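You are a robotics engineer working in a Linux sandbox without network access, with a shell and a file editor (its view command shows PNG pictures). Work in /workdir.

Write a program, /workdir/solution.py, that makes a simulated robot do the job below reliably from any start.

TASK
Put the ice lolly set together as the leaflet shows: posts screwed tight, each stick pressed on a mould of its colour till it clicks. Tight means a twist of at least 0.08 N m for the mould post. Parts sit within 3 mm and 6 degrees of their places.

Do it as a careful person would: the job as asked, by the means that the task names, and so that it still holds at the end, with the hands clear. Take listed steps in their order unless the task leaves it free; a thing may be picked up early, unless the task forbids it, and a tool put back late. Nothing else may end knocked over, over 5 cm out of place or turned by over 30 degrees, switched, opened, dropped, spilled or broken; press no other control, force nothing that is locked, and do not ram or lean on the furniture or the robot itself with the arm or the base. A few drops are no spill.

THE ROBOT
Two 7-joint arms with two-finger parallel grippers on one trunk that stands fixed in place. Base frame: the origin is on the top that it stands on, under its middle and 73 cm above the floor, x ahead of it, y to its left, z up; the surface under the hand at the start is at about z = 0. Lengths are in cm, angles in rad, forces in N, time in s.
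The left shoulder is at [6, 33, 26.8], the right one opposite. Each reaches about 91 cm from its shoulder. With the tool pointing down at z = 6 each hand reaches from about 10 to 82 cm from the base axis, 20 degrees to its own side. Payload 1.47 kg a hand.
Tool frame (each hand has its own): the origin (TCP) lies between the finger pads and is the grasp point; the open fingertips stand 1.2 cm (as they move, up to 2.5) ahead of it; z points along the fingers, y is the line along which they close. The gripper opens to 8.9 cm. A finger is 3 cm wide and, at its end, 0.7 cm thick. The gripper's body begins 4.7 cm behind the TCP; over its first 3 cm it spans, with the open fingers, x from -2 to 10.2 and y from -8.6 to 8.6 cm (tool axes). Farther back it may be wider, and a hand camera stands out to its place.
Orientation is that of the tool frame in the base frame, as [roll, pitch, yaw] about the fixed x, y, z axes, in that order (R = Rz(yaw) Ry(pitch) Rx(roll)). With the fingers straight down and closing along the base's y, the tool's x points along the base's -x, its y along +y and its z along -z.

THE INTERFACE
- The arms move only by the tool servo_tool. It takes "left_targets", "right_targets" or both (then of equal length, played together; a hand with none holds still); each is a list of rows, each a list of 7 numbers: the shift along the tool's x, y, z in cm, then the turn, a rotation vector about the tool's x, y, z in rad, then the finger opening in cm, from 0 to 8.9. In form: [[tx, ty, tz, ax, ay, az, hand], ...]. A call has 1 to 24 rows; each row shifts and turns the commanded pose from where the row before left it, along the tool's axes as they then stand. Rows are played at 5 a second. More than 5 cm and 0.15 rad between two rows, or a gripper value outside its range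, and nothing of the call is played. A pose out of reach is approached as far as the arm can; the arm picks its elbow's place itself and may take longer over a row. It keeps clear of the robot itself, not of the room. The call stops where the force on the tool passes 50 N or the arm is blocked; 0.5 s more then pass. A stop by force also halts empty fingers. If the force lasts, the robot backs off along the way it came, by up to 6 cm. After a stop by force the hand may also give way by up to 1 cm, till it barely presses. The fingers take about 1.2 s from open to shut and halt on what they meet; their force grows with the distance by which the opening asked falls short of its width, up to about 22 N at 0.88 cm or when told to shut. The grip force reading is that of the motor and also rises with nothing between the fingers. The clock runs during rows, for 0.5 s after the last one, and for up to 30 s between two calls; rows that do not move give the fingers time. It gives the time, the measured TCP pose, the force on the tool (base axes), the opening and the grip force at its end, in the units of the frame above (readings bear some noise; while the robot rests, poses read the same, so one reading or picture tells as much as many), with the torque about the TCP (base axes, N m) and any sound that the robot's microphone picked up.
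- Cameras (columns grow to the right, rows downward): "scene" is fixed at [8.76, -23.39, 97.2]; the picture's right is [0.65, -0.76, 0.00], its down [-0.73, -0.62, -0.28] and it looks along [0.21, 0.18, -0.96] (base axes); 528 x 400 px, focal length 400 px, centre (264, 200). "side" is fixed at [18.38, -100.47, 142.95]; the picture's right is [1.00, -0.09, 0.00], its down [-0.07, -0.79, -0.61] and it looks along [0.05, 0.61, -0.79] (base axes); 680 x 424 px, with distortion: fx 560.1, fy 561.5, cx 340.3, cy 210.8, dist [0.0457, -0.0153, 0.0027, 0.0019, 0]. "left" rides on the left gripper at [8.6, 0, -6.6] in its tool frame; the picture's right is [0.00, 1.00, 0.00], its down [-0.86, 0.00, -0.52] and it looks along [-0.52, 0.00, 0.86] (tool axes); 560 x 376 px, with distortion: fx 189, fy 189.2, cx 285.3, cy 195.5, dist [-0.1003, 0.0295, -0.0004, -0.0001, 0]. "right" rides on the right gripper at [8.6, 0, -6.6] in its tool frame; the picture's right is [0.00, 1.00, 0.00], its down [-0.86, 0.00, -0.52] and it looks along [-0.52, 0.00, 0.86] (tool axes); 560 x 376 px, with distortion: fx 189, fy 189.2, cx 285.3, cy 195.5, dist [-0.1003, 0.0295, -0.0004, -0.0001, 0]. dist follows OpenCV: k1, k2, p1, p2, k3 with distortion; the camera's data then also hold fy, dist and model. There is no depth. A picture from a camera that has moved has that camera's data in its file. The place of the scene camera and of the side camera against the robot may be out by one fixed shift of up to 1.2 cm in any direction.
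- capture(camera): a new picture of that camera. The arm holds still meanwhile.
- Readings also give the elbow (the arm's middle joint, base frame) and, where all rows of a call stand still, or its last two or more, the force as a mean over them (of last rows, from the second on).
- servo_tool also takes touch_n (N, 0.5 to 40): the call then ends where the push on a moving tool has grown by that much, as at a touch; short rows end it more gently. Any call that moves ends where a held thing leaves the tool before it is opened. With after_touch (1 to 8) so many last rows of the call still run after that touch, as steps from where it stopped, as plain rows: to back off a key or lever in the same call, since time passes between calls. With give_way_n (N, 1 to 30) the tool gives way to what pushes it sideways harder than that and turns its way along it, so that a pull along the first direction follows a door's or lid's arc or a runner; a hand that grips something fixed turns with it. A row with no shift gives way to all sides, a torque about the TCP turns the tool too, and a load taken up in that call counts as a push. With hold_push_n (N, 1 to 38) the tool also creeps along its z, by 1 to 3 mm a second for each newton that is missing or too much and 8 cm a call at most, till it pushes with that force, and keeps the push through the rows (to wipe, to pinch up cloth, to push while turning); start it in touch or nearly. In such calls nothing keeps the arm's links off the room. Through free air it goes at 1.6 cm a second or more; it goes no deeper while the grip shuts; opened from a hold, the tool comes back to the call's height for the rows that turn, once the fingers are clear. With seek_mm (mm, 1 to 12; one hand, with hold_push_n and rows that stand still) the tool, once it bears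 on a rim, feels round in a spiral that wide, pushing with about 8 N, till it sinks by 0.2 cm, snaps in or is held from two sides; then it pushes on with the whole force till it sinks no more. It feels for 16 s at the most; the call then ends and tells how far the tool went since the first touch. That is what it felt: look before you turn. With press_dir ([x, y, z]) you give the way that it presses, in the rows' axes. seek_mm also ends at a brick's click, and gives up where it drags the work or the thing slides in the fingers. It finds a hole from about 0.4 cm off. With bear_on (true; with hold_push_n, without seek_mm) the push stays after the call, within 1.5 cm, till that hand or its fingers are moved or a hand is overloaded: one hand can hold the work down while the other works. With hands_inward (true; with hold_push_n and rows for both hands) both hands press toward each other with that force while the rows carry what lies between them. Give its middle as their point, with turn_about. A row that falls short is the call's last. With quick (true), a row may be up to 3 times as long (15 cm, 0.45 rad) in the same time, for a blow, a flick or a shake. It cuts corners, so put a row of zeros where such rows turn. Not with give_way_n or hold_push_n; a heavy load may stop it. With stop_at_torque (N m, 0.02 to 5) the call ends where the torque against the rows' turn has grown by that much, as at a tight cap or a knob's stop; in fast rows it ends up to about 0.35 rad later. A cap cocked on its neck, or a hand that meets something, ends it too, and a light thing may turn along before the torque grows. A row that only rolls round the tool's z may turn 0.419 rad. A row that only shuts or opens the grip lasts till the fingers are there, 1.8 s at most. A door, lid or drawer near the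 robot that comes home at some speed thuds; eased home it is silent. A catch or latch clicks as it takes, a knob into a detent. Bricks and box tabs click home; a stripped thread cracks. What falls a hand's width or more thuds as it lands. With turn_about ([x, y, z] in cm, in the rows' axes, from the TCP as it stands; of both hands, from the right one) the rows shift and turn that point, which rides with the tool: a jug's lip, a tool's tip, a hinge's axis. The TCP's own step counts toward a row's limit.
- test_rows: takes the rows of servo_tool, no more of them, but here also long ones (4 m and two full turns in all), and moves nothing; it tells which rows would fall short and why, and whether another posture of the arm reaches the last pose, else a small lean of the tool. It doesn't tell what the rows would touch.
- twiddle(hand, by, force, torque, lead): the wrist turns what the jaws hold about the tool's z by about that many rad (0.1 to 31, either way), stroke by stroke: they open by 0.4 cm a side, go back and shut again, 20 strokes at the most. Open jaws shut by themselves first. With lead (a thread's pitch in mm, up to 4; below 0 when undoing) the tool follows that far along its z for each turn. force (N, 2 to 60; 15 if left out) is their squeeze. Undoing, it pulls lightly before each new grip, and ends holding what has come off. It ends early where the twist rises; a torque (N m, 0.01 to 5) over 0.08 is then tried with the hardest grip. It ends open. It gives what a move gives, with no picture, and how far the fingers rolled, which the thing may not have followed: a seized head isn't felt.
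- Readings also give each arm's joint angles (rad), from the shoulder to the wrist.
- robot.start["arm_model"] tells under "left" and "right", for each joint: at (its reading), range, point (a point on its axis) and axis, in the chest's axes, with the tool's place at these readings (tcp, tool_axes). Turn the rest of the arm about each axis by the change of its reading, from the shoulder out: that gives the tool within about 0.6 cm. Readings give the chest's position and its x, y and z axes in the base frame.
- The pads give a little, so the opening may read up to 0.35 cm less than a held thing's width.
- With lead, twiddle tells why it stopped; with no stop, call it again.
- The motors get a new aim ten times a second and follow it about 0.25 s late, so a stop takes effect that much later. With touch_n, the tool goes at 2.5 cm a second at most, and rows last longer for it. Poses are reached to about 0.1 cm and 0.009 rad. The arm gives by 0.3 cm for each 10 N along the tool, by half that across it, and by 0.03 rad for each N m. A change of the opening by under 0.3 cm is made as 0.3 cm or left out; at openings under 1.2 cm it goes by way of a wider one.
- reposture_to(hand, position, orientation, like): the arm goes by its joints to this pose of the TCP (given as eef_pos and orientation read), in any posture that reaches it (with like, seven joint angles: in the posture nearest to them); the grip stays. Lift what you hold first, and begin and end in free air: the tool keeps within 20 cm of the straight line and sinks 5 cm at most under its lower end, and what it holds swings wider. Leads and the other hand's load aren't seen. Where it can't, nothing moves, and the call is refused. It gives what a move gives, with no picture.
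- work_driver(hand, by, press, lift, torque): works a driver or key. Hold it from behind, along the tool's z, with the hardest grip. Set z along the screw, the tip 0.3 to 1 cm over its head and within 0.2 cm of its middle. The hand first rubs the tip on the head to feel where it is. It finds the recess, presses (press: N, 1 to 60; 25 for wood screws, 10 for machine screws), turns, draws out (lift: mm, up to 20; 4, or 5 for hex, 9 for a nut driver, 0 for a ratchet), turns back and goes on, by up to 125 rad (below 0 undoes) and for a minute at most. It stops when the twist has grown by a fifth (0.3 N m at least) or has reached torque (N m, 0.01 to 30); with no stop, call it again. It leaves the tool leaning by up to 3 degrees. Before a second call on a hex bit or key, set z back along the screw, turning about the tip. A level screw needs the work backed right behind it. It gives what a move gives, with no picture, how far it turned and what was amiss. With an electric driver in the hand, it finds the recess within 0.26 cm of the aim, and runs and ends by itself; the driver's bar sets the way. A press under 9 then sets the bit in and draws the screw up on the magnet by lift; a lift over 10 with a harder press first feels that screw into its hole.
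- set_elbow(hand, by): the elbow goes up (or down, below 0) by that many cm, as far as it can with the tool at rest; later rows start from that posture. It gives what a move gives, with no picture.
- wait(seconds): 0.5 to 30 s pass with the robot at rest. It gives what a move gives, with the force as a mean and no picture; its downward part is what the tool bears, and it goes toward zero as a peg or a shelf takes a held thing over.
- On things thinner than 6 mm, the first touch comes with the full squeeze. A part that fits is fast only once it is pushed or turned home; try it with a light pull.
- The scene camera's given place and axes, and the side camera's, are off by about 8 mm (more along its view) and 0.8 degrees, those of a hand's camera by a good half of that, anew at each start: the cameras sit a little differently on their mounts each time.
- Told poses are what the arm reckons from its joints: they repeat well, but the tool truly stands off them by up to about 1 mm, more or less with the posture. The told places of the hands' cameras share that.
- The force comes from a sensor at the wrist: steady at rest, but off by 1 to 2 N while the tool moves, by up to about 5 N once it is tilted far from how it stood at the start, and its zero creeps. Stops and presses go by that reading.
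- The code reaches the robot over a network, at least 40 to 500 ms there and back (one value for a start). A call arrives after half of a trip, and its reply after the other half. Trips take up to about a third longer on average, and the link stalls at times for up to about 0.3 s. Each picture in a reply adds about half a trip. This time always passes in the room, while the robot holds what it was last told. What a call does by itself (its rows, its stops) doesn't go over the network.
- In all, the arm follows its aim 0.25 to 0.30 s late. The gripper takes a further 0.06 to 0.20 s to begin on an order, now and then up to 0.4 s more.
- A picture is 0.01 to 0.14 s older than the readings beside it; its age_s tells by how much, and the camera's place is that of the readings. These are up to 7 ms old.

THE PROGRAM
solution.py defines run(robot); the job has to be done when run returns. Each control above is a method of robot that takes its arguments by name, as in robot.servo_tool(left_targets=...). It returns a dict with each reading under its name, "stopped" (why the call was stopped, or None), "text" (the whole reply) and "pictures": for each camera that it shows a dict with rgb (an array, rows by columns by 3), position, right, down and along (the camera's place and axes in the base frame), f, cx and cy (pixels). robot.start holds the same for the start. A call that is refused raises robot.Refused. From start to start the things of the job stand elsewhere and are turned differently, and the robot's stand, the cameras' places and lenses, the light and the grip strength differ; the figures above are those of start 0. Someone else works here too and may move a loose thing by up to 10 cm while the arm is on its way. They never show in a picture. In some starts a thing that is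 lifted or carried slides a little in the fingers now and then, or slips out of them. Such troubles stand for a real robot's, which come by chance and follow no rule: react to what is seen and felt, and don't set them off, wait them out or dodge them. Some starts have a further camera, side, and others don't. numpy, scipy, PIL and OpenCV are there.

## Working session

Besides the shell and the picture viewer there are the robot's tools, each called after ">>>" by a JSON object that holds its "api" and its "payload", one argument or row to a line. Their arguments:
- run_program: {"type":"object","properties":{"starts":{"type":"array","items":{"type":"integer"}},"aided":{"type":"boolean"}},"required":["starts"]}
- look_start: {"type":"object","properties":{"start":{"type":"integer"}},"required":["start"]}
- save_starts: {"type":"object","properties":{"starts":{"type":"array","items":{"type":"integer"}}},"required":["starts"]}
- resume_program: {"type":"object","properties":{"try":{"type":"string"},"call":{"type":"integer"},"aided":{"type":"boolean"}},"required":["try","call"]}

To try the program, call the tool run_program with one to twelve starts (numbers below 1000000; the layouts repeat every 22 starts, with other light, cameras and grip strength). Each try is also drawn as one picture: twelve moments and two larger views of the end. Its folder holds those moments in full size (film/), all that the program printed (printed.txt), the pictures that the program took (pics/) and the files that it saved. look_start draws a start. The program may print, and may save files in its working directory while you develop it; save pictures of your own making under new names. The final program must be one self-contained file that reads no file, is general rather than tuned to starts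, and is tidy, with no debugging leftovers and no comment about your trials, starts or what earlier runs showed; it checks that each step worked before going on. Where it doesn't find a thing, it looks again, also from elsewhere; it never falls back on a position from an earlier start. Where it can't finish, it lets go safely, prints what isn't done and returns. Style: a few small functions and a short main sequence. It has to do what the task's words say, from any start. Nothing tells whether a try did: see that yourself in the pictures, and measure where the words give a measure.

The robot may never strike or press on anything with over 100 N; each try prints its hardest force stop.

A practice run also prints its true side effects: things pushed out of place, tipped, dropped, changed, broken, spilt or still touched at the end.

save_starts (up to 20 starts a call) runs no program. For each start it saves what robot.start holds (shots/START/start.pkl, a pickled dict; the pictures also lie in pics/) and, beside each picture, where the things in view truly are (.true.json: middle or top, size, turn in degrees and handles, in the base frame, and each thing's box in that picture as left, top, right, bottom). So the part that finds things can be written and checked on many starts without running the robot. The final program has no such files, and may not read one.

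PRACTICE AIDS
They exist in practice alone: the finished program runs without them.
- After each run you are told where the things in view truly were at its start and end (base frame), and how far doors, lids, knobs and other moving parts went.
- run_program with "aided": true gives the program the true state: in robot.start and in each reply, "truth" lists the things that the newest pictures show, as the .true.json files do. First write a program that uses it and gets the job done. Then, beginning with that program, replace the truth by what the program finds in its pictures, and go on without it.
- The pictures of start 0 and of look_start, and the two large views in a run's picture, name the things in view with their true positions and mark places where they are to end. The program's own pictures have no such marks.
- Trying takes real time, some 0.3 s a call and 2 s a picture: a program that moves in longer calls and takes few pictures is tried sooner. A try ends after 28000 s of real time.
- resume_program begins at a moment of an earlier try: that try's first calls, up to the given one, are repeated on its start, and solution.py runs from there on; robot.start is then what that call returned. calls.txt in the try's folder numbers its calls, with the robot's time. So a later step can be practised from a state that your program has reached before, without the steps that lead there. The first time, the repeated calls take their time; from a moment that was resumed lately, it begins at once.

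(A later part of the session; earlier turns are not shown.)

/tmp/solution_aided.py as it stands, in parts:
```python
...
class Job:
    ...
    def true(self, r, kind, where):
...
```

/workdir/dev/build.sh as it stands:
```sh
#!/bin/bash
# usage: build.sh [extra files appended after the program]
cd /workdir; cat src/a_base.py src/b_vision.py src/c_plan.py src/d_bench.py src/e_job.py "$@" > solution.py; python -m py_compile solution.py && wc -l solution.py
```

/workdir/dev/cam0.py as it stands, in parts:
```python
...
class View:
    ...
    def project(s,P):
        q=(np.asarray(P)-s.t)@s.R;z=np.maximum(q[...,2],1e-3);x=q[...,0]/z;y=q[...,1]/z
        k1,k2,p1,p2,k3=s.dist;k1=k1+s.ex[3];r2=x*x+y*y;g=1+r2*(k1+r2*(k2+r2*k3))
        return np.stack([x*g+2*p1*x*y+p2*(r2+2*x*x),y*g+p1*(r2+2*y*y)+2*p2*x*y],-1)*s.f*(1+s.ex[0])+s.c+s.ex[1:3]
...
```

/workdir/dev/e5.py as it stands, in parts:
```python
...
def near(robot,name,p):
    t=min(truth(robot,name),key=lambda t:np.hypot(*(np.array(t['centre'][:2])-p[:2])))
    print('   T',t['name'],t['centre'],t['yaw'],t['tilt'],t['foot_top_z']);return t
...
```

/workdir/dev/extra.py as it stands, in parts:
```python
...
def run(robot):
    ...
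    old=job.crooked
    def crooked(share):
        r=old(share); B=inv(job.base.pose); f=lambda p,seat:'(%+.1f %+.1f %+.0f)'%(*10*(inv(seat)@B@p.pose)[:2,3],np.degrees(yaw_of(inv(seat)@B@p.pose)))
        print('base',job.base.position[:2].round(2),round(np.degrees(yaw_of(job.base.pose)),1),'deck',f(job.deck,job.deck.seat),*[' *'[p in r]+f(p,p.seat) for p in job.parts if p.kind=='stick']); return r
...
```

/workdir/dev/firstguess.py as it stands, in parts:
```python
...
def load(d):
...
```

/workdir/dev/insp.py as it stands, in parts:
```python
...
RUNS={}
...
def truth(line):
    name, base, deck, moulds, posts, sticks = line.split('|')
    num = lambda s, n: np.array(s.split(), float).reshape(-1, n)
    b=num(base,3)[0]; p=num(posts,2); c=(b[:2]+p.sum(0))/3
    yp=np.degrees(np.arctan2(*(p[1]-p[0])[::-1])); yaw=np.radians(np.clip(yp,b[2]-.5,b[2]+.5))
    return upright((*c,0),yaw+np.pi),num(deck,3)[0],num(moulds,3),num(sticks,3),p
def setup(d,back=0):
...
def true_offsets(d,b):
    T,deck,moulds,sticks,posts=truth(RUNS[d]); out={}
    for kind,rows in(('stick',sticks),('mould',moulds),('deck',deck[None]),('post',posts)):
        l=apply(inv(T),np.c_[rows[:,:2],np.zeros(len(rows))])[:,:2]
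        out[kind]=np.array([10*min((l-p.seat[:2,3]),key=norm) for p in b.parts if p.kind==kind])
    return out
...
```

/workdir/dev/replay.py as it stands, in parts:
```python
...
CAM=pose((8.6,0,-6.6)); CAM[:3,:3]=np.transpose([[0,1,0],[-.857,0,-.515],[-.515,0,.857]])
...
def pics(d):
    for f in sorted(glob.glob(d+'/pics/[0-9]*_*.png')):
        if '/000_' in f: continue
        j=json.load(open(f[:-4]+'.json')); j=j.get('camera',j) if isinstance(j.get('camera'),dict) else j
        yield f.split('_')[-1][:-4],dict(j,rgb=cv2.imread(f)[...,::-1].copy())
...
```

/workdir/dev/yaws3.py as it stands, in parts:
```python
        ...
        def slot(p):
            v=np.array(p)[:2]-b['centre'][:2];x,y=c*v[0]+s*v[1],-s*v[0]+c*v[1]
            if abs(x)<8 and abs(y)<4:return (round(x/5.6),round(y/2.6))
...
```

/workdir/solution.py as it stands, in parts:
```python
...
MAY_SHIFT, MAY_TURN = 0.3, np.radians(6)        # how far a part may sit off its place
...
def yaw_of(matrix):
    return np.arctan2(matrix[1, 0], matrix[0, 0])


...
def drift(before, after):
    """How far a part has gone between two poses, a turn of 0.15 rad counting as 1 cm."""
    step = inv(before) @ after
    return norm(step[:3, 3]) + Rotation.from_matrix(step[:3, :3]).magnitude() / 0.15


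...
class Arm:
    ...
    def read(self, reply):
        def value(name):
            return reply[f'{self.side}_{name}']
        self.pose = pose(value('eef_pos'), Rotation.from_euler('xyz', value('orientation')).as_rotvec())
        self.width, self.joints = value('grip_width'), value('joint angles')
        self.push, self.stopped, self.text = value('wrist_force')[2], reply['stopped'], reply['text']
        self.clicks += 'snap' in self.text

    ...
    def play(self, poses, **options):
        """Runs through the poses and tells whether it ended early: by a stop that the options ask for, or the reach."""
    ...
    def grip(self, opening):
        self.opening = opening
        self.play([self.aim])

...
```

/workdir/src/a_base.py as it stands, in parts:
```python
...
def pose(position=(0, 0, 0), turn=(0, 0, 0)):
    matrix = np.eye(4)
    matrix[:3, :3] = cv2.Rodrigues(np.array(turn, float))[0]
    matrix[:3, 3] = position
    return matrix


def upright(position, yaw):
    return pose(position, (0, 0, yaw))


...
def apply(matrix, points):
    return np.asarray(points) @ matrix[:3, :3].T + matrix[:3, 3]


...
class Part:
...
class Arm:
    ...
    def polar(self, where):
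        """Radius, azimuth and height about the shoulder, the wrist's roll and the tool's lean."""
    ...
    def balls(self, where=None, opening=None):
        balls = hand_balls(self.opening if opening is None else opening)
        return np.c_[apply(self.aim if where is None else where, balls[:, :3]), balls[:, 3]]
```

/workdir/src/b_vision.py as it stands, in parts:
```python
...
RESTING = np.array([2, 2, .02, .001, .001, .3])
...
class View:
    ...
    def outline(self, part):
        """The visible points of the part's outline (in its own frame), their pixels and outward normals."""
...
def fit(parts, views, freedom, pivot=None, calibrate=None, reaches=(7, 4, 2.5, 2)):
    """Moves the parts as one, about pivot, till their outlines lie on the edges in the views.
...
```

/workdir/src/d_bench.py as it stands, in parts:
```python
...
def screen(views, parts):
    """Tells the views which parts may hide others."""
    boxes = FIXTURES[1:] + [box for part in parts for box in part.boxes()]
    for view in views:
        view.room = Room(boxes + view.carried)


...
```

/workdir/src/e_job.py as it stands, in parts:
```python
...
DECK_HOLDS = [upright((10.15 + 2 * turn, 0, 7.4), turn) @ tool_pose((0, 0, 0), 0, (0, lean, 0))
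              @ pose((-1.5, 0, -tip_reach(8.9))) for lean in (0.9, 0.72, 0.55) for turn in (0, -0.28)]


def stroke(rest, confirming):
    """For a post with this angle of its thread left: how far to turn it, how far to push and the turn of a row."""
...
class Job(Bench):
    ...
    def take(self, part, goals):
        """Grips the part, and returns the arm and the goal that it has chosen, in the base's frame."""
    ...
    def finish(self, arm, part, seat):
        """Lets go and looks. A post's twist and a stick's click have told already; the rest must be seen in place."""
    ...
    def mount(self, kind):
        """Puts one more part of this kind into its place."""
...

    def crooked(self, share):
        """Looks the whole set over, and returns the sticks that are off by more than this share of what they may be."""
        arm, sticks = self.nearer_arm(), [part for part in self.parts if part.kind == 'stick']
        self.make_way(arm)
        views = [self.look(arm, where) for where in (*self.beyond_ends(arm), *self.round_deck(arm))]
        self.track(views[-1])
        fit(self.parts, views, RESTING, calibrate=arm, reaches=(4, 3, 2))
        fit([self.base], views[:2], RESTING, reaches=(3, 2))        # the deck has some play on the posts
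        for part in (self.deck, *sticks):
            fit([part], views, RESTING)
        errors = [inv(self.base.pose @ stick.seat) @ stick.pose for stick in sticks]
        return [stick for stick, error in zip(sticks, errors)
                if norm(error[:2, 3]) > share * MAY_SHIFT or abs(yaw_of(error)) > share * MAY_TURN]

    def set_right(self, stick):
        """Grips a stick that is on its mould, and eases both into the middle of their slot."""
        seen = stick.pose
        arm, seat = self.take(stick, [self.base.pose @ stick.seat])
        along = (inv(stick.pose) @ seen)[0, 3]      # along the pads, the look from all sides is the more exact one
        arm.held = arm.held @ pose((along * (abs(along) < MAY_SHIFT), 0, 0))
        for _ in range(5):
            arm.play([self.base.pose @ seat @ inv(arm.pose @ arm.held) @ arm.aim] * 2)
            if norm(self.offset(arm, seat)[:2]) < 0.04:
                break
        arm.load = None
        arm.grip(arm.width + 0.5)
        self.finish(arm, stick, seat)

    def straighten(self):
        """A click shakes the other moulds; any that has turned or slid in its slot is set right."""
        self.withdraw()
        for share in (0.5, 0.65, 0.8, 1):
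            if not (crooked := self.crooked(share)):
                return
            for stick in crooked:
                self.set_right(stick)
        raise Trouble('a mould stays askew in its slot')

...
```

>>> {"api": "resume_program", "payload": {
  "try": "runs/083_start257",
  "call": 518
}}

```text
start 257: the program ran to its end; ended at 795 s after 18 calls; force stops 0; side effects: none; picture: runs/084_start257/film.png
truly, at the start (base frame, cm): mould base middle [27.5, -11.6, 1.0], turned -83.0 degrees; mould deck middle [42.6, -10.6, 2.2], turned -93.0 degrees; lolly mould middle [14.7, 16.5, 4.8], turned -126.0 degrees; lolly mould middle [24.8, 20.2, 4.8], turned -126.0 degrees; lolly mould middle [20.0, 23.8, 4.8], turned -126.0 degrees; lolly mould middle [24.4, 9.4, 4.8], turned -126.0 degrees; lolly mould middle [29.7, 16.7, 4.8], turned -126.0 degrees; lolly mould middle [19.5, 13.0, 4.8], turned -126.0 degrees; mould post middle [36.8, 15.3, 3.7], turned 105.0 degrees; mould post middle [47.4, -25.1, 3.7], turned 108.0 degrees; lolly stick middle [32.8, -33.3, 5.9], turned -99.0 degrees; lolly stick middle [25.5, -41.3, 5.9], turned -99.0 degrees; lolly stick middle [31.4, -42.2, 5.9], turned -99.0 degrees; lolly stick middle [21.0, -31.5, 5.9], turned -99.0 degrees; lolly stick middle [19.6, -40.4, 5.9], turned -99.0 degrees; lolly stick middle [26.9, -32.4, 5.9], turned -99.0 degrees
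truly, at the end (base frame, cm): mould base middle [28.8, -12.0, 1.0], turned -76.0 degrees; mould deck middle [28.7, -12.1, 7.2], turned -76.0 degrees; lolly mould middle [30.0, -6.1, 5.6], turned -77.0 degrees; lolly mould middle [24.9, -7.4, 5.6], turned -75.0 degrees; lolly mould middle [31.2, -11.5, 5.6], turned -78.0 degrees; lolly mould middle [26.1, -12.7, 5.6], turned -77.0 degrees; lolly mould middle [27.4, -18.3, 5.6], turned -77.0 degrees; lolly mould middle [32.5, -17.0, 5.6], turned -75.0 degrees; mould post middle [26.4, -2.4, 4.5], turned 97.0 degrees; mould post middle [31.1, -21.7, 4.5], turned 115.0 degrees; lolly stick middle [24.8, -7.3, 9.3], turned -77.0 degrees; lolly stick middle [30.0, -6.2, 9.3], turned -78.0 degrees; lolly stick middle [26.1, -12.9, 9.3], turned -77.0 degrees; lolly stick middle [31.2, -11.6, 9.3], turned -77.0 degrees; lolly stick middle [32.5, -16.9, 9.3], turned -77.0 degrees; lolly stick middle [27.4, -18.2, 9.3], turned -77.0 degrees
083_start257 760.1 760.1
base [ 28.65 -11.84] 103.7 deck (-0.9 +1.3 -0)  (-1.3 +0.7 +2)  (-2.6 +0.1 -1)  (-2.2 +1.3 -1)  (-1.9 +1.2 -0)  (-0.4 +1.8 -2)  (+0.6 +1.8 -1)
```

```bash
cd /workdir; python - <<'E'
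import cv2,numpy as np,glob
fs=[f for f in sorted(glob.glob('/workdir/runs/084_start257/pics/*.png')) if '/000_' not in f]; print(fs)
ims=[cv2.imread(f) for f in fs[-6:-4]]
cv2.imwrite('/workdir/v/ends257.png',cv2.resize(np.hstack(ims),None,fx=1.6,fy=1.6,interpolation=cv2.INTER_CUBIC))
E
```

```text
['/workdir/runs/084_start257/pics/572_right.png', '/workdir/runs/084_start257/pics/574_right.png', '/workdir/runs/084_start257/pics/576_right.png', '/workdir/runs/084_start257/pics/578_right.png', '/workdir/runs/084_start257/pics/580_right.png', '/workdir/runs/084_start257/pics/582_right.png']
```

View /workdir/v/ends257.png

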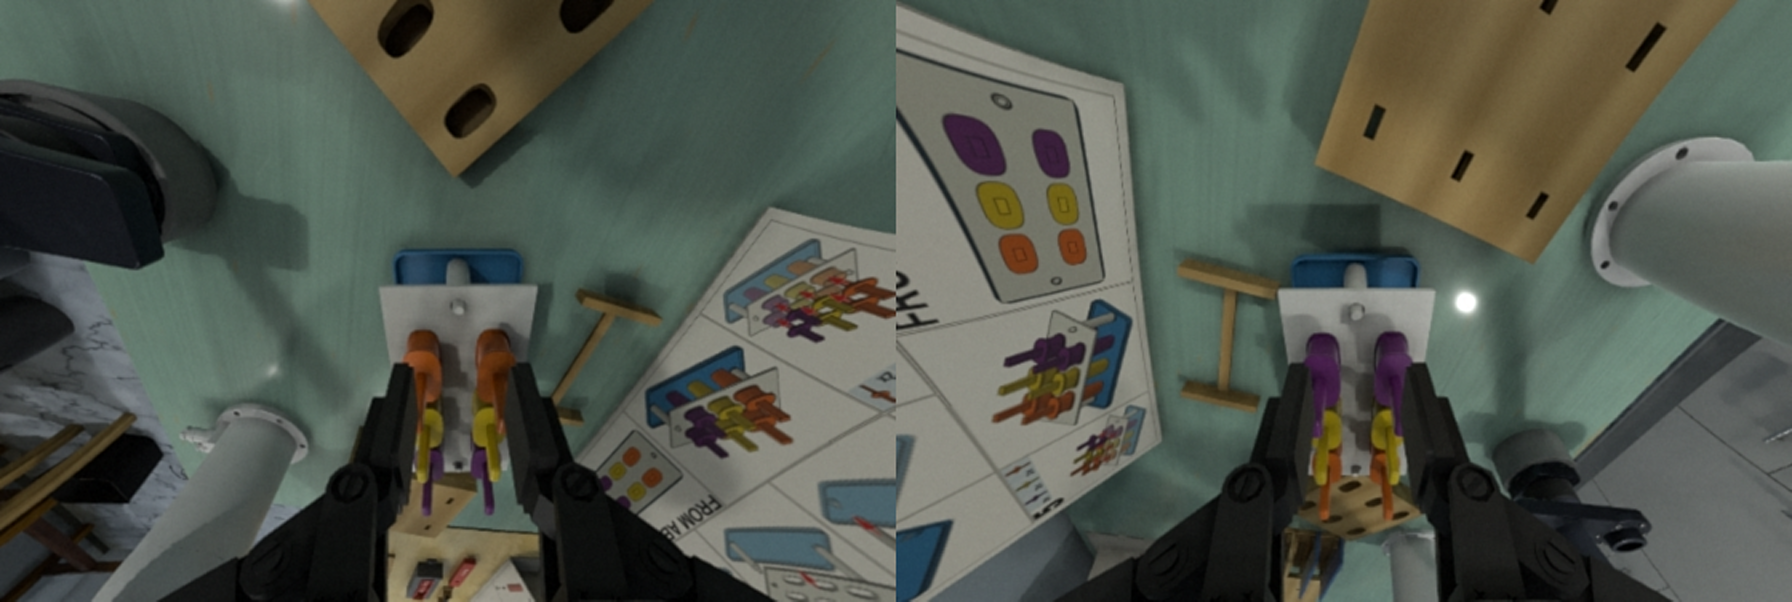

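>>> {"api": "resume_program", "payload": {
  "try": "runs/083_start255",
  "call": 448
}}

```text
start 255: the program ran to its end; ended at 801 s after 19 calls; force stops 0; side effects: none; picture: runs/085_start255/film.png
truly, at the start (base frame, cm): mould base middle [22.7, -23.2, 1.0], turned -100.0 degrees; mould deck middle [40.8, -22.3, 2.2], turned -88.0 degrees; lolly mould middle [14.9, 0.9, 4.8], turned -70.0 degrees; lolly mould middle [17.5, 11.4, 4.8], turned -70.0 degrees; lolly mould middle [11.9, 9.4, 4.8], turned -70.0 degrees; lolly mould middle [26.2, 5.0, 4.8], turned -70.0 degrees; lolly mould middle [23.1, 13.5, 4.8], turned -70.0 degrees; lolly mould middle [20.6, 3.0, 4.8], turned -70.0 degrees; mould post middle [44.8, -1.2, 3.7], turned 82.0 degrees; mould post middle [46.4, -41.1, 3.7], turned 79.0 degrees; lolly stick middle [29.7, -41.9, 5.9], turned -86.0 degrees; lolly stick middle [24.4, -51.3, 5.9], turned -86.0 degrees; lolly stick middle [30.4, -50.9, 5.9], turned -86.0 degrees; lolly stick middle [17.7, -42.7, 5.9], turned -86.0 degrees; lolly stick middle [18.4, -51.7, 5.9], turned -86.0 degrees; lolly stick middle [23.7, -42.3, 5.9], turned -86.0 degrees
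truly, at the end (base frame, cm): mould base middle [26.9, -23.1, 1.0], turned -85.0 degrees; mould deck middle [26.8, -23.1, 7.2], turned -85.0 degrees; lolly mould middle [23.7, -17.9, 5.6], turned -85.0 degrees; lolly mould middle [29.0, -17.4, 5.6], turned -84.0 degrees; lolly mould middle [24.3, -23.5, 5.6], turned -85.0 degrees; lolly mould middle [29.4, -23.0, 5.6], turned -83.0 degrees; lolly mould middle [24.8, -29.0, 5.6], turned -85.0 degrees; lolly mould middle [30.0, -28.6, 5.6], turned -85.0 degrees; mould post middle [25.9, -13.2, 4.5], turned 88.0 degrees; mould post middle [27.8, -32.9, 4.5], turned 110.0 degrees; lolly stick middle [29.0, -17.4, 9.3], turned -85.0 degrees; lolly stick middle [23.7, -17.7, 9.3], turned -84.0 degrees; lolly stick middle [24.3, -23.5, 9.3], turned -85.0 degrees; lolly stick middle [29.4, -23.0, 9.3], turned -85.0 degrees; lolly stick middle [24.8, -29.0, 9.3], turned -85.0 degrees; lolly stick middle [30.0, -28.7, 9.3], turned -85.0 degrees
083_start255 763.5 763.5
base [ 26.82 -23.15] 95.2 deck (-0.4 +0.1 +0)  (+0.1 +0.2 +1)  (-1.2 -0.3 +0)  (-1.6 -0.8 -0)  (-1.8 -0.1 -0)  (-0.7 -0.5 -2)  (-1.6 -0.4 -1)
```

>>> {"api": "resume_program", "payload": {
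  "try": "runs/083_start258",
  "call": 465
}}

```text
start 258: the program ran to its end; ended at 770 s after 18 calls; force stops 0; side effects: none; picture: runs/086_start258/film.png
truly, at the start (base frame, cm): mould base middle [21.8, -10.2, 1.0], turned -82.0 degrees; mould deck middle [38.3, -9.5, 2.2], turned -94.0 degrees; lolly mould middle [13.7, 11.6, 4.8], turned -87.0 degrees; lolly mould middle [19.2, 20.9, 4.8], turned -87.0 degrees; lolly mould middle [13.2, 20.5, 4.8], turned -87.0 degrees; lolly mould middle [25.7, 12.2, 4.8], turned -87.0 degrees; lolly mould middle [25.2, 21.2, 4.8], turned -87.0 degrees; lolly mould middle [19.7, 11.9, 4.8], turned -87.0 degrees; mould post middle [46.4, 8.7, 3.7], turned 109.0 degrees; mould post middle [43.3, -32.5, 3.7], turned 94.0 degrees; lolly stick middle [30.3, -29.1, 5.9], turned -77.0 degrees; lolly stick middle [26.4, -39.2, 5.9], turned -77.0 degrees; lolly stick middle [32.3, -37.8, 5.9], turned -77.0 degrees; lolly stick middle [18.6, -31.7, 5.9], turned -77.0 degrees; lolly stick middle [20.5, -40.5, 5.9], turned -77.0 degrees; lolly stick middle [24.4, -30.4, 5.9], turned -77.0 degrees
truly, at the end (base frame, cm): mould base middle [24.5, -10.2, 1.0], turned -79.0 degrees; mould deck middle [24.5, -10.1, 7.2], turned -79.0 degrees; lolly mould middle [20.9, -5.1, 5.6], turned -79.0 degrees; lolly mould middle [25.9, -4.1, 5.6], turned -79.0 degrees; lolly mould middle [27.1, -9.7, 5.6], turned -80.0 degrees; lolly mould middle [22.0, -10.7, 5.6], turned -79.0 degrees; lolly mould middle [28.1, -15.1, 5.6], turned -78.0 degrees; lolly mould middle [23.0, -16.1, 5.6], turned -79.0 degrees; mould post middle [22.6, -0.5, 4.5], turned 136.0 degrees; mould post middle [26.3, -19.9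, 4.5], turned 105.0 degrees; lolly stick middle [20.9, -5.1, 9.3], turned -79.0 degrees; lolly stick middle [25.9, -4.0, 9.3], turned -79.0 degrees; lolly stick middle [21.9, -10.5, 9.3], turned -79.0 degrees; lolly stick middle [27.1, -9.6, 9.3], turned -80.0 degrees; lolly stick middle [28.1, -15.1, 9.3], turned -79.0 degrees; lolly stick middle [23.0, -16.2, 9.3], turned -79.0 degrees
083_start258 734.4 734.4
base [ 24.52 -10.17] 100.7 deck (+0.8 -0.1 +0)  (+1.1 -0.2 +2)  (+1.9 +1.1 +1)  (+1.3 -0.6 +1)  (+0.9 -0.3 -0)  (+0.4 -0.5 -0)  (+1.6 -0.2 +1)
```

>>> {"api": "resume_program", "payload": {
  "try": "runs/083_start259",
  "call": 486
}}

```text
start 259: the program ran to its end; ended at 880 s after 18 calls; force stops 0; side effects: none; picture: runs/087_start259/film.png
truly, at the start (base frame, cm): mould base middle [24.6, 2.4, 1.0], turned -124.0 degrees; mould deck middle [43.8, 0.1, 2.2], turned -85.0 degrees; lolly mould middle [15.3, 24.3, 4.8], turned -105.0 degrees; lolly mould middle [23.4, 31.4, 4.8], turned -105.0 degrees; lolly mould middle [17.6, 32.9, 4.8], turned -105.0 degrees; lolly mould middle [26.8, 21.1, 4.8], turned -105.0 degrees; lolly mould middle [29.2, 29.8, 4.8], turned -105.0 degrees; lolly mould middle [21.0, 22.7, 4.8], turned -105.0 degrees; mould post middle [39.5, 20.1, 3.7], turned 106.0 degrees; mould post middle [42.9, -20.7, 3.7], turned 77.0 degrees; lolly stick middle [30.0, -25.8, 5.9], turned -97.0 degrees; lolly stick middle [22.9, -34.0, 5.9], turned -97.0 degrees; lolly stick middle [28.9, -34.7, 5.9], turned -97.0 degrees; lolly stick middle [18.1, -24.3, 5.9], turned -97.0 degrees; lolly stick middle [17.0, -33.2, 5.9], turned -97.0 degrees; lolly stick middle [24.1, -25.0, 5.9], turned -97.0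 degrees
truly, at the end (base frame, cm): mould base middle [26.1, 2.1, 1.0], turned -120.0 degrees; mould deck middle [26.1, 2.0, 7.2], turned -121.0 degrees; lolly mould middle [26.7, 8.1, 5.6], turned -121.0 degrees; lolly mould middle [31.3, 5.4, 5.6], turned -119.0 degrees; lolly mould middle [28.3, 0.6, 5.6], turned -121.0 degrees; lolly mould middle [23.8, 3.3, 5.6], turned -122.0 degrees; lolly mould middle [21.0, -1.5, 5.6], turned -120.0 degrees; lolly mould middle [25.5, -4.2, 5.6], turned -121.0 degrees; mould post middle [31.1, 10.6, 4.5], turned 112.0 degrees; mould post middle [21.1, -6.5, 4.5], turned 129.0 degrees; lolly stick middle [31.3, 5.5, 9.3], turned -121.0 degrees; lolly stick middle [26.7, 8.1, 9.3], turned 60.0 degrees; lolly stick middle [28.3, 0.7, 9.3], turned -120.0 degrees; lolly stick middle [23.8, 3.4, 9.3], turned 59.0 degrees; lolly stick middle [25.5, -4.1, 9.3], turned -122.0 degrees; lolly stick middle [21.0, -1.5, 9.3], turned -121.0 degrees
083_start259 841.3 841.3
base [26.33  2.05] 59.5 deck (-1.1 +0.3 -0)  (-1.5 -0.1 +4)  (-1.5 -0.4 -1)  (-1.3 +0.3 -1)  (-1.6 +1.2 +0)  (-0.8 +0.3 -1)  (-0.8 +0.5 -1)
```

```bash
cd /workdir; dev/build.sh; md5sum solution.py old/solution_083.py; diff old/solution_083.py solution.py; uptime; nproc; ps aux --sort=-%cpu | head -5; ls -ld --time-style=full-iso runs/083_* runs/08[4-9]_* | awk '{print $7,$9}'
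```

```text
1310 solution.py
237b8d322ba2f98be5900c1663b66bed  solution.py
e7c9d7653ae501dc694a0f0a78694f70  old/solution_083.py
1219a1220,1226
>     def beyond_ends(self, arm):
>         """Tool poses from which the base's two ends are seen under the deck."""
>         for turn in (0, np.pi):
>             outward = self.base.pose @ upright((0, 0, 0), turn) @ tool_pose((12, 0, 20), 0)
>             radius, azimuth, height, roll, _, _ = arm.polar(outward)
>             yield arm.from_polar(max(radius, 21), azimuth, height, np.clip(roll, -2, 2))
> 
1224c1231
<         views = [self.look(arm, where) for where in self.round_deck(arm)]
---
>         views = [self.look(arm, where) for where in (*self.beyond_ends(arm), *self.round_deck(arm))]
1227,1228c1234,1236
<         for stick in sticks:
<             fit([stick], views, RESTING)
---
>         fit([self.base], views[:2], RESTING, reaches=(3, 2))        # the deck has some play on the posts
>         for part in (self.deck, *sticks):
>             fit([part], views, RESTING)
 15:27:19 up  7:49,  0 users,  load average: 0.01, 0.01, 0.00
2
USER       PID %CPU %MEM    VSZ   RSS TTY      STAT START   TIME COMMAND
root         1  0.3  0.3  65268 12976 ?        S<Ll 07:37   1:42 /process_api --firecracker-init --addr 0.0.0.0:2024 --max-ws-buffer-size 32768 --block-local-connections --log-vsock-port 5002 --control-vsock-port 5001 --listen-vsock-port 2024 --tcp-readiness-only --auth-required
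root      5378  0.1  0.0      0     0 ?        I    15:19   0:00 [kdamond.0]
root      4155  0.0  0.0      0     0 ?        I    12:15   0:00 [kworker/0:1-cgroup_pidlist_destroy]
13:01:50.586497239 runs/083_start246
13:06:14.286485396 runs/083_start255
12:53:56.598518525 runs/083_start256
12:48:37.602532851 runs/083_start257
13:04:27.102490210 runs/083_start258
12:56:59.290510320 runs/083_start259
13:37:40.758400677 runs/084_start257
14:16:58.186294807 runs/085_start255
14:53:11.182197220 runs/086_start258
15:20:06.114124696 runs/087_start259
```

```bash
cd /workdir; cat > dev/rackhide.py <<'E'
import sys; sys.path.insert(0,'/workdir/dev')
from insp import *
racks={}
for s in sorted(glob.glob('shots/*'),key=lambda s:int(s.split('/')[1])):
    n=int(s.split('/')[1])%22; T={}
    for f in glob.glob(s+'/pics/*.true.json'):
        for t in json.load(open(f))['things']: T[(t['name'],tuple(t['centre']))]=t
    st=[t for t in T.values() if t['name']=='lolly stick']
    if len(st)==6 and n not in racks: racks[n]=upright(np.mean([t['centre'] for t in st],0)*[1,1,0],np.radians(st[0]['yaw']))
lines=[l for f in('ends','ends2','ends3','ends4') for l in open(f'/workdir/dev/{f}.txt') if l.count('|')==5]
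for line in sorted(lines,key=lambda l:int(l.split('|')[0])%22):
    n=int(line.split('|')[0]); T,*_=truth(line)
    if n%22 not in racks: continue
    sight=apply(inv(racks[n%22])@T,[(-13.3,y*.81,5.8) for y in np.linspace(-5.8,5.8,21)])[:,:2]
    gap=(abs(sight)-(8,9)).max(1); print(n%22,n,'gap %.1f hidden %.0f%%'%(gap.min(),100*(gap<0).mean()),end=' | ')
E
python dev/rackhide.py; echo; python - <<'E'
import cv2,numpy as np,glob
rows=[]
for d in('085_start255','086_start258','087_start259'):
    fs=[f for f in sorted(glob.glob(f'/workdir/runs/{d}/pics/*.png')) if '/000_' not in f][-6:-4]
    rows.append(np.vstack([cv2.resize(cv2.imread(f)[90:250,190:380],None,fx=2.6,fy=2.6,interpolation=cv2.INTER_CUBIC) for f in fs]))
cv2.imwrite('/workdir/v/ends_more.png',np.hstack(rows))
E
```

```text
0 242 gap 6.4 hidden 0% | 1 221 gap 0.1 hidden 0% | 1 243 gap 0.3 hidden 0% | 2 222 gap 1.7 hidden 0% | 2 244 gap 0.9 hidden 0% | 3 223 gap 5.2 hidden 0% | 3 245 gap 5.3 hidden 0% | 4 224 gap 2.1 hidden 0% | 4 246 gap 2.7 hidden 0% | 4 246 gap 3.1 hidden 0% | 5 225 gap 4.3 hidden 0% | 5 247 gap 3.9 hidden 0% | 6 226 gap -0.1 hidden 5% | 6 248 gap 0.7 hidden 0% | 7 227 gap 1.6 hidden 0% | 7 249 gap 1.7 hidden 0% | 8 228 gap 2.0 hidden 0% | 8 250 gap 2.3 hidden 0% | 9 229 gap 4.8 hidden 0% | 9 251 gap 5.2 hidden 0% | 10 230 gap 4.8 hidden 0% | 10 252 gap 4.0 hidden 0% | 11 231 gap 4.3 hidden 0% | 11 253 gap 5.0 hidden 0% | 12 232 gap 2.5 hidden 0% | 12 254 gap 3.3 hidden 0% | 13 233 gap 1.9 hidden 0% | 13 255 gap 2.1 hidden 0% | 14 234 gap 5.5 hidden 0% | 14 256 gap 5.5 hidden 0% | 15 235 gap 2.4 hidden 0% | 15 257 gap 2.8 hidden 0% | 16 236 gap 2.7 hidden 0% | 16 258 gap 2.7 hidden 0% | 17 237 gap 10.1 hidden 0% | 17 259 gap 9.6 hidden 0% | 18 238 gap 1.6 hidden 0% | 19 239 gap 5.0 hidden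 0% | 20 240 gap 8.9 hidden 0% | 21 241 gap 2.5 hidden 0% | 
```

View /workdir/v/ends_more.png

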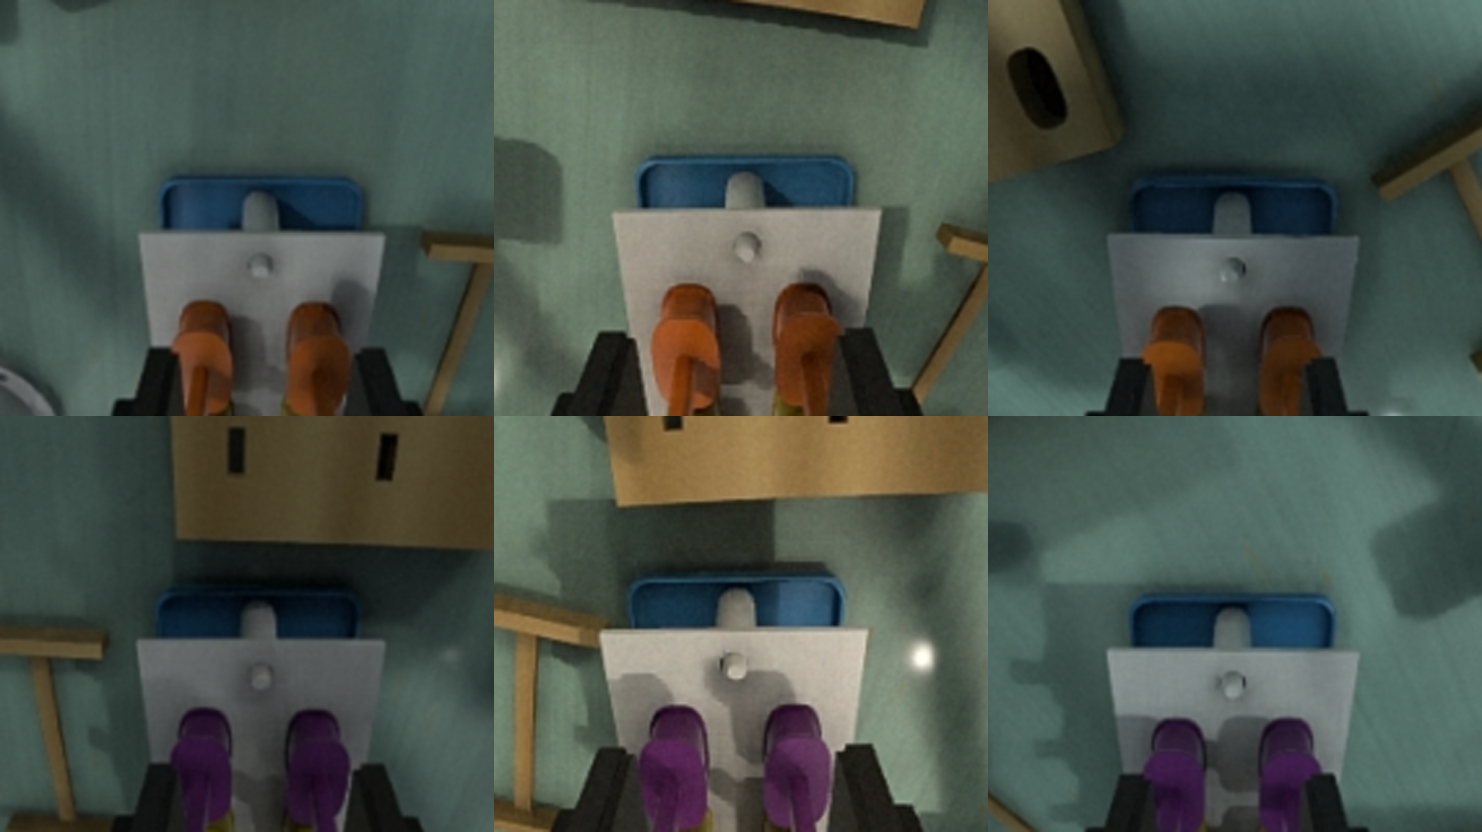

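```bash
cd /workdir; python - <<'E'
p='src/e_job.py'; s=open(p).read()
def rep(a,b):
    global s
    assert s.count(a)==1,a
    s=s.replace(a,b)
rep('''for turn in (0, -0.28)]
''','''for turn in (0, -0.28)]
# The shift and turn of a stick that pass in each round of straightening: at first well short of what is allowed.
LIMITS = np.linspace((0.6, 0.5), (1, 1), 4) * (MAY_SHIFT, MAY_TURN)
''')
rep('''    def crooked(self, share):
        """Looks the whole set over, and returns the sticks that are off by more than this share of what they may be."""
''','''    def crooked(self, shift, turn):
        """Looks the whole set over, and returns the sticks that are off their places by more than this."""
''')
rep('''        return [stick for stick, error in zip(sticks, errors)
                if norm(error[:2, 3]) > share * MAY_SHIFT or abs(yaw_of(error)) > share * MAY_TURN]
''','''        return [stick for stick, off in zip(sticks, errors) if norm(off[:2, 3]) > shift or abs(yaw_of(off)) > turn]
''')
rep('''        """Grips a stick that is on its mould, and eases both into the middle of their slot."""
        seen = stick.pose
        arm, seat = self.take(stick, [self.base.pose @ stick.seat])
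''','''        """Grips a stick that is on its mould, and eases both into the middle of their place."""
        seen, base = stick.pose, self.base.pose
        arm, seat = self.take(stick, [base @ stick.seat])
''')
rep('''            arm.play([self.base.pose @ seat @ inv(arm.pose @ arm.held) @ arm.aim] * 2)
''','''            arm.play([base @ seat @ inv(arm.pose @ arm.held) @ arm.aim] * 2)
''')
rep('''        arm.grip(arm.width + 0.5)
        self.finish(arm, stick, seat)
''','''        arm.grip(arm.width + 0.5)
        self.finish(arm, stick, seat)
        if drift(base, self.base.pose) < MAY_SHIFT:     # only the deck has slid, within its play
            self.base.pose = base
''')
rep('''        for share in (0.5, 0.65, 0.8, 1):
            if not (crooked := self.crooked(share)):
''','''        for shift, turn in LIMITS:
            if not (crooked := self.crooked(shift, turn)):
''')
open(p,'w').write(s)
E
sed -i 's/def crooked(share):/def crooked(*limits):/; s/r=old(share)/r=old(*limits)/' dev/mkprobe.py
dev/build.sh; awk 'length>120' solution.py | wc -l; python dev/mkprobe.py "job.straighten()" "job.retire()" >/dev/null; dev/build.sh dev/extra.py
```

```text
1313 solution.py
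0
1328 solution.py
```

>>> {"api": "resume_program", "payload": {
  "try": "runs/083_start259",
  "call": 486
}}

```text
start 259: the program ran to its end; ended at 933 s after 46 calls; force stops 0; side effects: none; picture: runs/088_start259/film.png
truly, at the start (base frame, cm): mould base middle [24.6, 2.4, 1.0], turned -124.0 degrees; mould deck middle [43.8, 0.1, 2.2], turned -85.0 degrees; lolly mould middle [15.3, 24.3, 4.8], turned -105.0 degrees; lolly mould middle [23.4, 31.4, 4.8], turned -105.0 degrees; lolly mould middle [17.6, 32.9, 4.8], turned -105.0 degrees; lolly mould middle [26.8, 21.1, 4.8], turned -105.0 degrees; lolly mould middle [29.2, 29.8, 4.8], turned -105.0 degrees; lolly mould middle [21.0, 22.7, 4.8], turned -105.0 degrees; mould post middle [39.5, 20.1, 3.7], turned 106.0 degrees; mould post middle [42.9, -20.7, 3.7], turned 77.0 degrees; lolly stick middle [30.0, -25.8, 5.9], turned -97.0 degrees; lolly stick middle [22.9, -34.0, 5.9], turned -97.0 degrees; lolly stick middle [28.9, -34.7, 5.9], turned -97.0 degrees; lolly stick middle [18.1, -24.3, 5.9], turned -97.0 degrees; lolly stick middle [17.0, -33.2, 5.9], turned -97.0 degrees; lolly stick middle [24.1, -25.0, 5.9], turned -97.0 degrees
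truly, at the end (base frame, cm): mould base middle [26.1, 2.1, 1.0], turned -120.0 degrees; mould deck middle [26.1, 2.0, 7.2], turned -121.0 degrees; lolly mould middle [26.8, 8.1, 5.6], turned -121.0 degrees; lolly mould middle [31.3, 5.4, 5.6], turned -119.0 degrees; lolly mould middle [28.3, 0.6, 5.6], turned -121.0 degrees; lolly mould middle [23.8, 3.3, 5.6], turned -122.0 degrees; lolly mould middle [21.0, -1.5, 5.6], turned -120.0 degrees; lolly mould middle [25.5, -4.2, 5.6], turned -121.0 degrees; mould post middle [31.1, 10.6, 4.5], turned 112.0 degrees; mould post middle [21.1, -6.5, 4.5], turned 129.0 degrees; lolly stick middle [31.3, 5.5, 9.3], turned -121.0 degrees; lolly stick middle [26.9, 8.2, 9.3], turned 60.0 degrees; lolly stick middle [28.3, 0.7, 9.3], turned -120.0 degrees; lolly stick middle [23.8, 3.4, 9.3], turned 59.0 degrees; lolly stick middle [25.5, -4.1, 9.3], turned -122.0 degrees; lolly stick middle [21.0, -1.5, 9.3], turned -121.0 degrees
083_start259 841.3 841.3
base [26.28  2.02] 59.5 deck (-0.8 -0.0 -0) *(-1.0 -0.2 +4)  (-1.0 -0.7 -1)  (-0.9 +0.0 -0)  (-1.1 +0.9 +0)  (-0.4 -0.3 -1)  (-0.3 +0.1 -1)
base [26.23  2.06] 59.6 deck (-0.9 -0.6 -0)  (+0.1 -2.1 +1)  (-1.1 -1.4 -1)  (-0.8 -0.6 -1)  (-1.3 -0.1 +1)  (-0.5 -0.7 -1)  (-0.3 -0.2 -2)
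```

```bash
cd /workdir; cat > dev/insp4.py <<'E'
import sys; sys.path.insert(0,'/workdir/dev')
from insp import *
out=[]
for d in RUNS:
    if not (r:=setup(d)): continue
    b,arm,views=r; T=b.base.pose.copy(); tr=true_offsets(d,b); sticks=[p for p in b.parts if p.kind=='stick']
    m0={a:a.mount.copy() for a in b.arms}
    fit(b.parts,views,RESTING,calibrate=arm,reaches=(7,4,3,2)); fit(b.parts, views, RESTING, calibrate=arm, reaches=(4, 3, 2))
    for s in sticks: fit([s],views,RESTING)
    m1={a:a.mount.copy() for a in b.arms}
    err=lambda:np.array([10*(apply(inv(T),s.position)-s.seat[:3,3])[:2] for s in sticks]).mean(0)-tr['stick'].mean(0)
    far=err(); side,pic=list(pics(d))[-5]; a=getattr(b,side)
    eye=pose(pic['position']); eye[:3,:3]=np.transpose([pic['right'],pic['down'],pic['along']])
    v=View(a,pic,a.balls(eye@inv(CAM),2.0)[:-2]); near=[]
    for m in(m0,m1):
        a.mount=m[a]; screen([v],b.parts); fit(b.parts,[v],RESTING,reaches=(7,4,2.5,2,2)); near.append(err())
    print(d[-12:],arm.side[0],side[0],'far',far,'near, first mount',near[0],'near, new mount',near[1],'mount change',10*(m1[arm]-m0[arm])[:3],np.degrees(m1[arm]-m0[arm])[3:]); out.append(np.r_[far,*near])
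out=np.array(out); print('mean',out.mean(0).round(2).tolist(),'rms',np.sqrt((out**2).mean(0)).round(2).tolist())
E
python dev/insp4.py
```

```text
081_start240 l l far [ 0.4 -1.8] near, first mount [ 0.7 -1.7] near, new mount [ 0.3 -1.6] mount change [0.1 0.3 0.6] [ 0.1 -0.1  0.3]
081_start241 r r far [-0.2  0. ] near, first mount [0.1 0.1] near, new mount [-0.   0.3] mount change [-0.9  0.9  0.1] [ 0.2  0.2 -0. ]
081_start242 r r far [0.3 0.1] near, first mount [-0.1 -0. ] near, new mount [ 0.  -0.2] mount change [-0.6 -0.3 -0.4] [-0.1  0.1  0.1]
081_start243 r r far [-1.   0.2] near, first mount [-0.9  0.3] near, new mount [-1.2  0.1] mount change [1.  1.  0.1] [ 0.1 -0.3  0.1]
081_start244 r r far [ 0.2 -0. ] near, first mount [0.1 0.2] near, new mount [0.1 0.2] mount change [-0.2 -0.  -0.1] [ 0.  -0.1  0.3]
081_start245 r r far [ 0.3 -0.2] near, first mount [ 0.4 -0.1] near, new mount [ 0.4 -0.3] mount change [-0.1  0.6  0.5] [ 0.2 -0.1  0.5]
082_start246 r r far [-0.2 -0.5] near, first mount [-0.3 -0.6] near, new mount [-0.  -0.7] mount change [-0.6  1.1 -0.2] [ 0.2  0.1 -0. ]
082_start247 r r far [ 0.  -0.1] near, first mount [ 0.3 -0.1] near, new mount [0.2 0.2] mount change [-1.2 -0.5 -0.1] [-0.2  0.2  0.2]
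082_start248 r r far [-0.3 -0.6] near, first mount [-0.1 -0.5] near, new mount [ 0.3 -0.4] mount change [-0.1  2.   0.4] [ 0.4  0.1 -0.1]
082_start249 r r far [-0.  -0.1] near, first mount [0.1 0.3] near, new mount [0.  0.1] mount change [ 0.6  0.8 -0.1] [ 0.2 -0.1  0. ]
082_start250 r r far [-0.7 -0.6] near, first mount [-0.6 -0.7] near, new mount [-0.5 -0.5] mount change [-1.1  0.  -0.2] [-0.   0.2  0.1]
082_start252 r r far [-0.2 -0.7] near, first mount [-0.2 -0.4] near, new mount [-0.2 -0.3] mount change [-0.5 -0.2 -0.5] [-0.1  0.2 -0.1]
082_start253 r r far [-0.1  0.3] near, first mount [-0.4 -0. ] near, new mount [-0.2 -0.1] mount change [-0.3  0.6 -0.3] [ 0.1 -0.   0.2]
082_start254 r r far [ 0.1 -0.2] near, first mount [-0.  -0.3] near, new mount [-0.  -0.2] mount change [-0.6 -0.2 -1.3] [-0.2  0.1  0.2]
083_start246 r r far [ 0.2 -0.4] near, first mount [ 1.1 -0.5] near, new mount [ 0.5 -0.7] mount change [-0.6 -0.  -0.7] [-0.1  0.1  0.1]
083_start255 r r far [-0.5  0.2] near, first mount [-0.1  0.7] near, new mount [-0.3  0.5] mount change [-0.1  0.8  0.2] [ 0.2  0.1 -0.1]
083_start256 l r far [-1.9 -1. ] near, first mount [-0.2  0.1] near, new mount [-0.2  0.1] mount change [-0.4  1.1  0.2] [0.3 0.1 0.2]
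083_start257 r r far [1.3 0.7] near, first mount [1.5 0.4] near, new mount [ 1.6 -0.2] mount change [-1.9  0.8 -0.1] [0.2 0.4 0.2]
083_start258 r r far [ 0.2 -0.4] near, first mount [-0.  -0.1] near, new mount [0.1 0.1] mount change [0.1 0.6 0.5] [ 0.2  0.  -0.1]
083_start259 l l far [ 0.2 -1.6] near, first mount [ 0.5 -1.5] near, new mount [ 0.2 -1.6] mount change [-0.4 -1.  -0.4] [-0.3  0.2 -0.2]
mean [-0.1, -0.32, 0.09, -0.22, 0.06, -0.26] rms [0.63, 0.67, 0.53, 0.62, 0.51, 0.6]
```

```bash
cd /workdir; cat > dev/insp5.py <<'E'
import sys; sys.path.insert(0,'/workdir/dev')
from insp import *
np.set_printoptions(precision=2)
b,arm,_=setup('/workdir/runs/083_start259'); P=list(pics(sys.argv[1]))[-14:]; sticks=[p for p in b.parts if p.kind=='stick']
def V(k,w=2.2):
    side,pic=P[k]; a=getattr(b,side); eye=pose(pic['position']); eye[:3,:3]=np.transpose([pic['right'],pic['down'],pic['along']])
    v=View(a,pic,a.balls(eye@inv(CAM),w)[:-2]); v.tool=v.told@inv(CAM); screen([v],b.parts); return v
views=[V(k,8.9) for k in range(6)]
fit(b.parts,views,RESTING,calibrate=arm,reaches=(7,4,3,2)); fit(b.parts, views, RESTING, calibrate=arm, reaches=(4, 3, 2)); fit([b.base],views[:2],RESTING,reaches=(3,2))
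for s in (b.deck,*sticks): fit([s],views,RESTING)
B=b.base.pose.copy(); print('base',B[:2,3],'mount',arm.mount); crops=[]
for v in views:
    s=Part('stick',sticks[0].colour,sticks[0].pose); keep=sticks[0].pose; q=fit([sticks[0]],[v],RESTING); print('  single',10*(apply(inv(B),sticks[0].position)-sticks[0].seat[:3,3])[:2],'%.1f'%np.degrees(yaw_of(inv(B)@sticks[0].pose)),'q %.2f'%q); sticks[0].pose=keep
for k in(6,7):
    v=V(k); t=inv(B)@v.tool; print(P[k][0],'tool',t[:3,3],'z axis',t[:3,2],'yaw %.1f'%np.degrees(yaw_of(t)),'polar',v.arm.polar(v.tool))
    fit(b.parts,[v],RESTING,reaches=(4,2.5,2)); print('   base by this view',10*(inv(B)@b.base.pose)[:2,3]); screen([v],b.parts)
    keep=sticks[0].pose; q=fit([sticks[0]],[v],RESTING); print('   stick',apply(inv(B),sticks[0].position),'%.1f'%np.degrees(yaw_of(inv(B)@sticks[0].pose)),q)
    c=v.project(apply(sticks[0].pose,[(0,0,7)]))[0].astype(int); x,y=c; im=cv2.resize(v.picture['rgb'][y-50:y+50,x-60:x+60,::-1],None,fx=6,fy=6,interpolation=cv2.INTER_CUBIC)
    for px in v.outline(sticks[0])[1]: cv2.circle(im,tuple(((px-(x-60,y-50)+.5)*6).astype(int)),2,(255,255,0),-1)
    crops.append(im); sticks[0].pose=keep
cv2.imwrite('/workdir/v/nudge.png',np.hstack(crops))
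E
python dev/insp5.py runs/088_start259; tail -32 runs/088_start259/calls.txt | awk '{printf "%s:%s:%s ",$1,$2,$4} END{print ""}'
```

```text
base [26.28  2.02] mount [ 0.17 -0.43 -0.03 -0.    0.    0.  ]
  single [ 3.79 -0.62] -3.5 q 0.43
  single [-3.62  0.01] -1.2 q 0.47
  single [-2.67  0.04] 2.0 q 0.59
  single [-1.25 -0.19] 3.7 q 0.49
  single [-1.29 -1.33] 5.0 q 0.59
  single [-0.25  0.37] 5.2 q 0.52
left tool [ 5.49  2.48 20.98] z axis [-0. -0. -1.] yaw -176.7 polar [32.58 -0.87 20.98 -1.17 -0.   -0.  ]
   base by this view [-0.06  0.14]
   stick [5.21 2.59 4.21] 0.8 0.5946352132729121
left tool [ 5.21  2.48 20.03] z axis [-0. -0. -1.] yaw -180.0 polar [32.67 -0.88 20.02 -1.22 -0.   -0.  ]
   base by this view [-0.02  0.  ]
   stick [5.38 2.45 4.21] 1.1 0.5875302197204696
501:873.6:set_elbow 502:874.0:test_rows 503:874.3:test_rows 504:877.7:servo_tool 505:878.0:capture 506:879.4:servo_tool 507:882.0:servo_tool 508:883.9:servo_tool 509:885.1:servo_tool 510:886.8:servo_tool 511:887.8:servo_tool 512:889.0:servo_tool 513:890.4:servo_tool 514:890.7:capture 515:897.0:servo_tool 516:897.3:capture 517:903.1:servo_tool 518:903.5:capture 519:905.6:servo_tool 520:905.9:capture 521:909.5:servo_tool 522:909.8:capture 523:913.5:servo_tool 524:913.8:capture 525:916.8:servo_tool 526:917.1:capture 527:921.5:wait 528:923.3:wait 529:924.3:servo_tool 530:925.8:servo_tool 531:927.2:servo_tool 532:932.5:servo_tool 
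```

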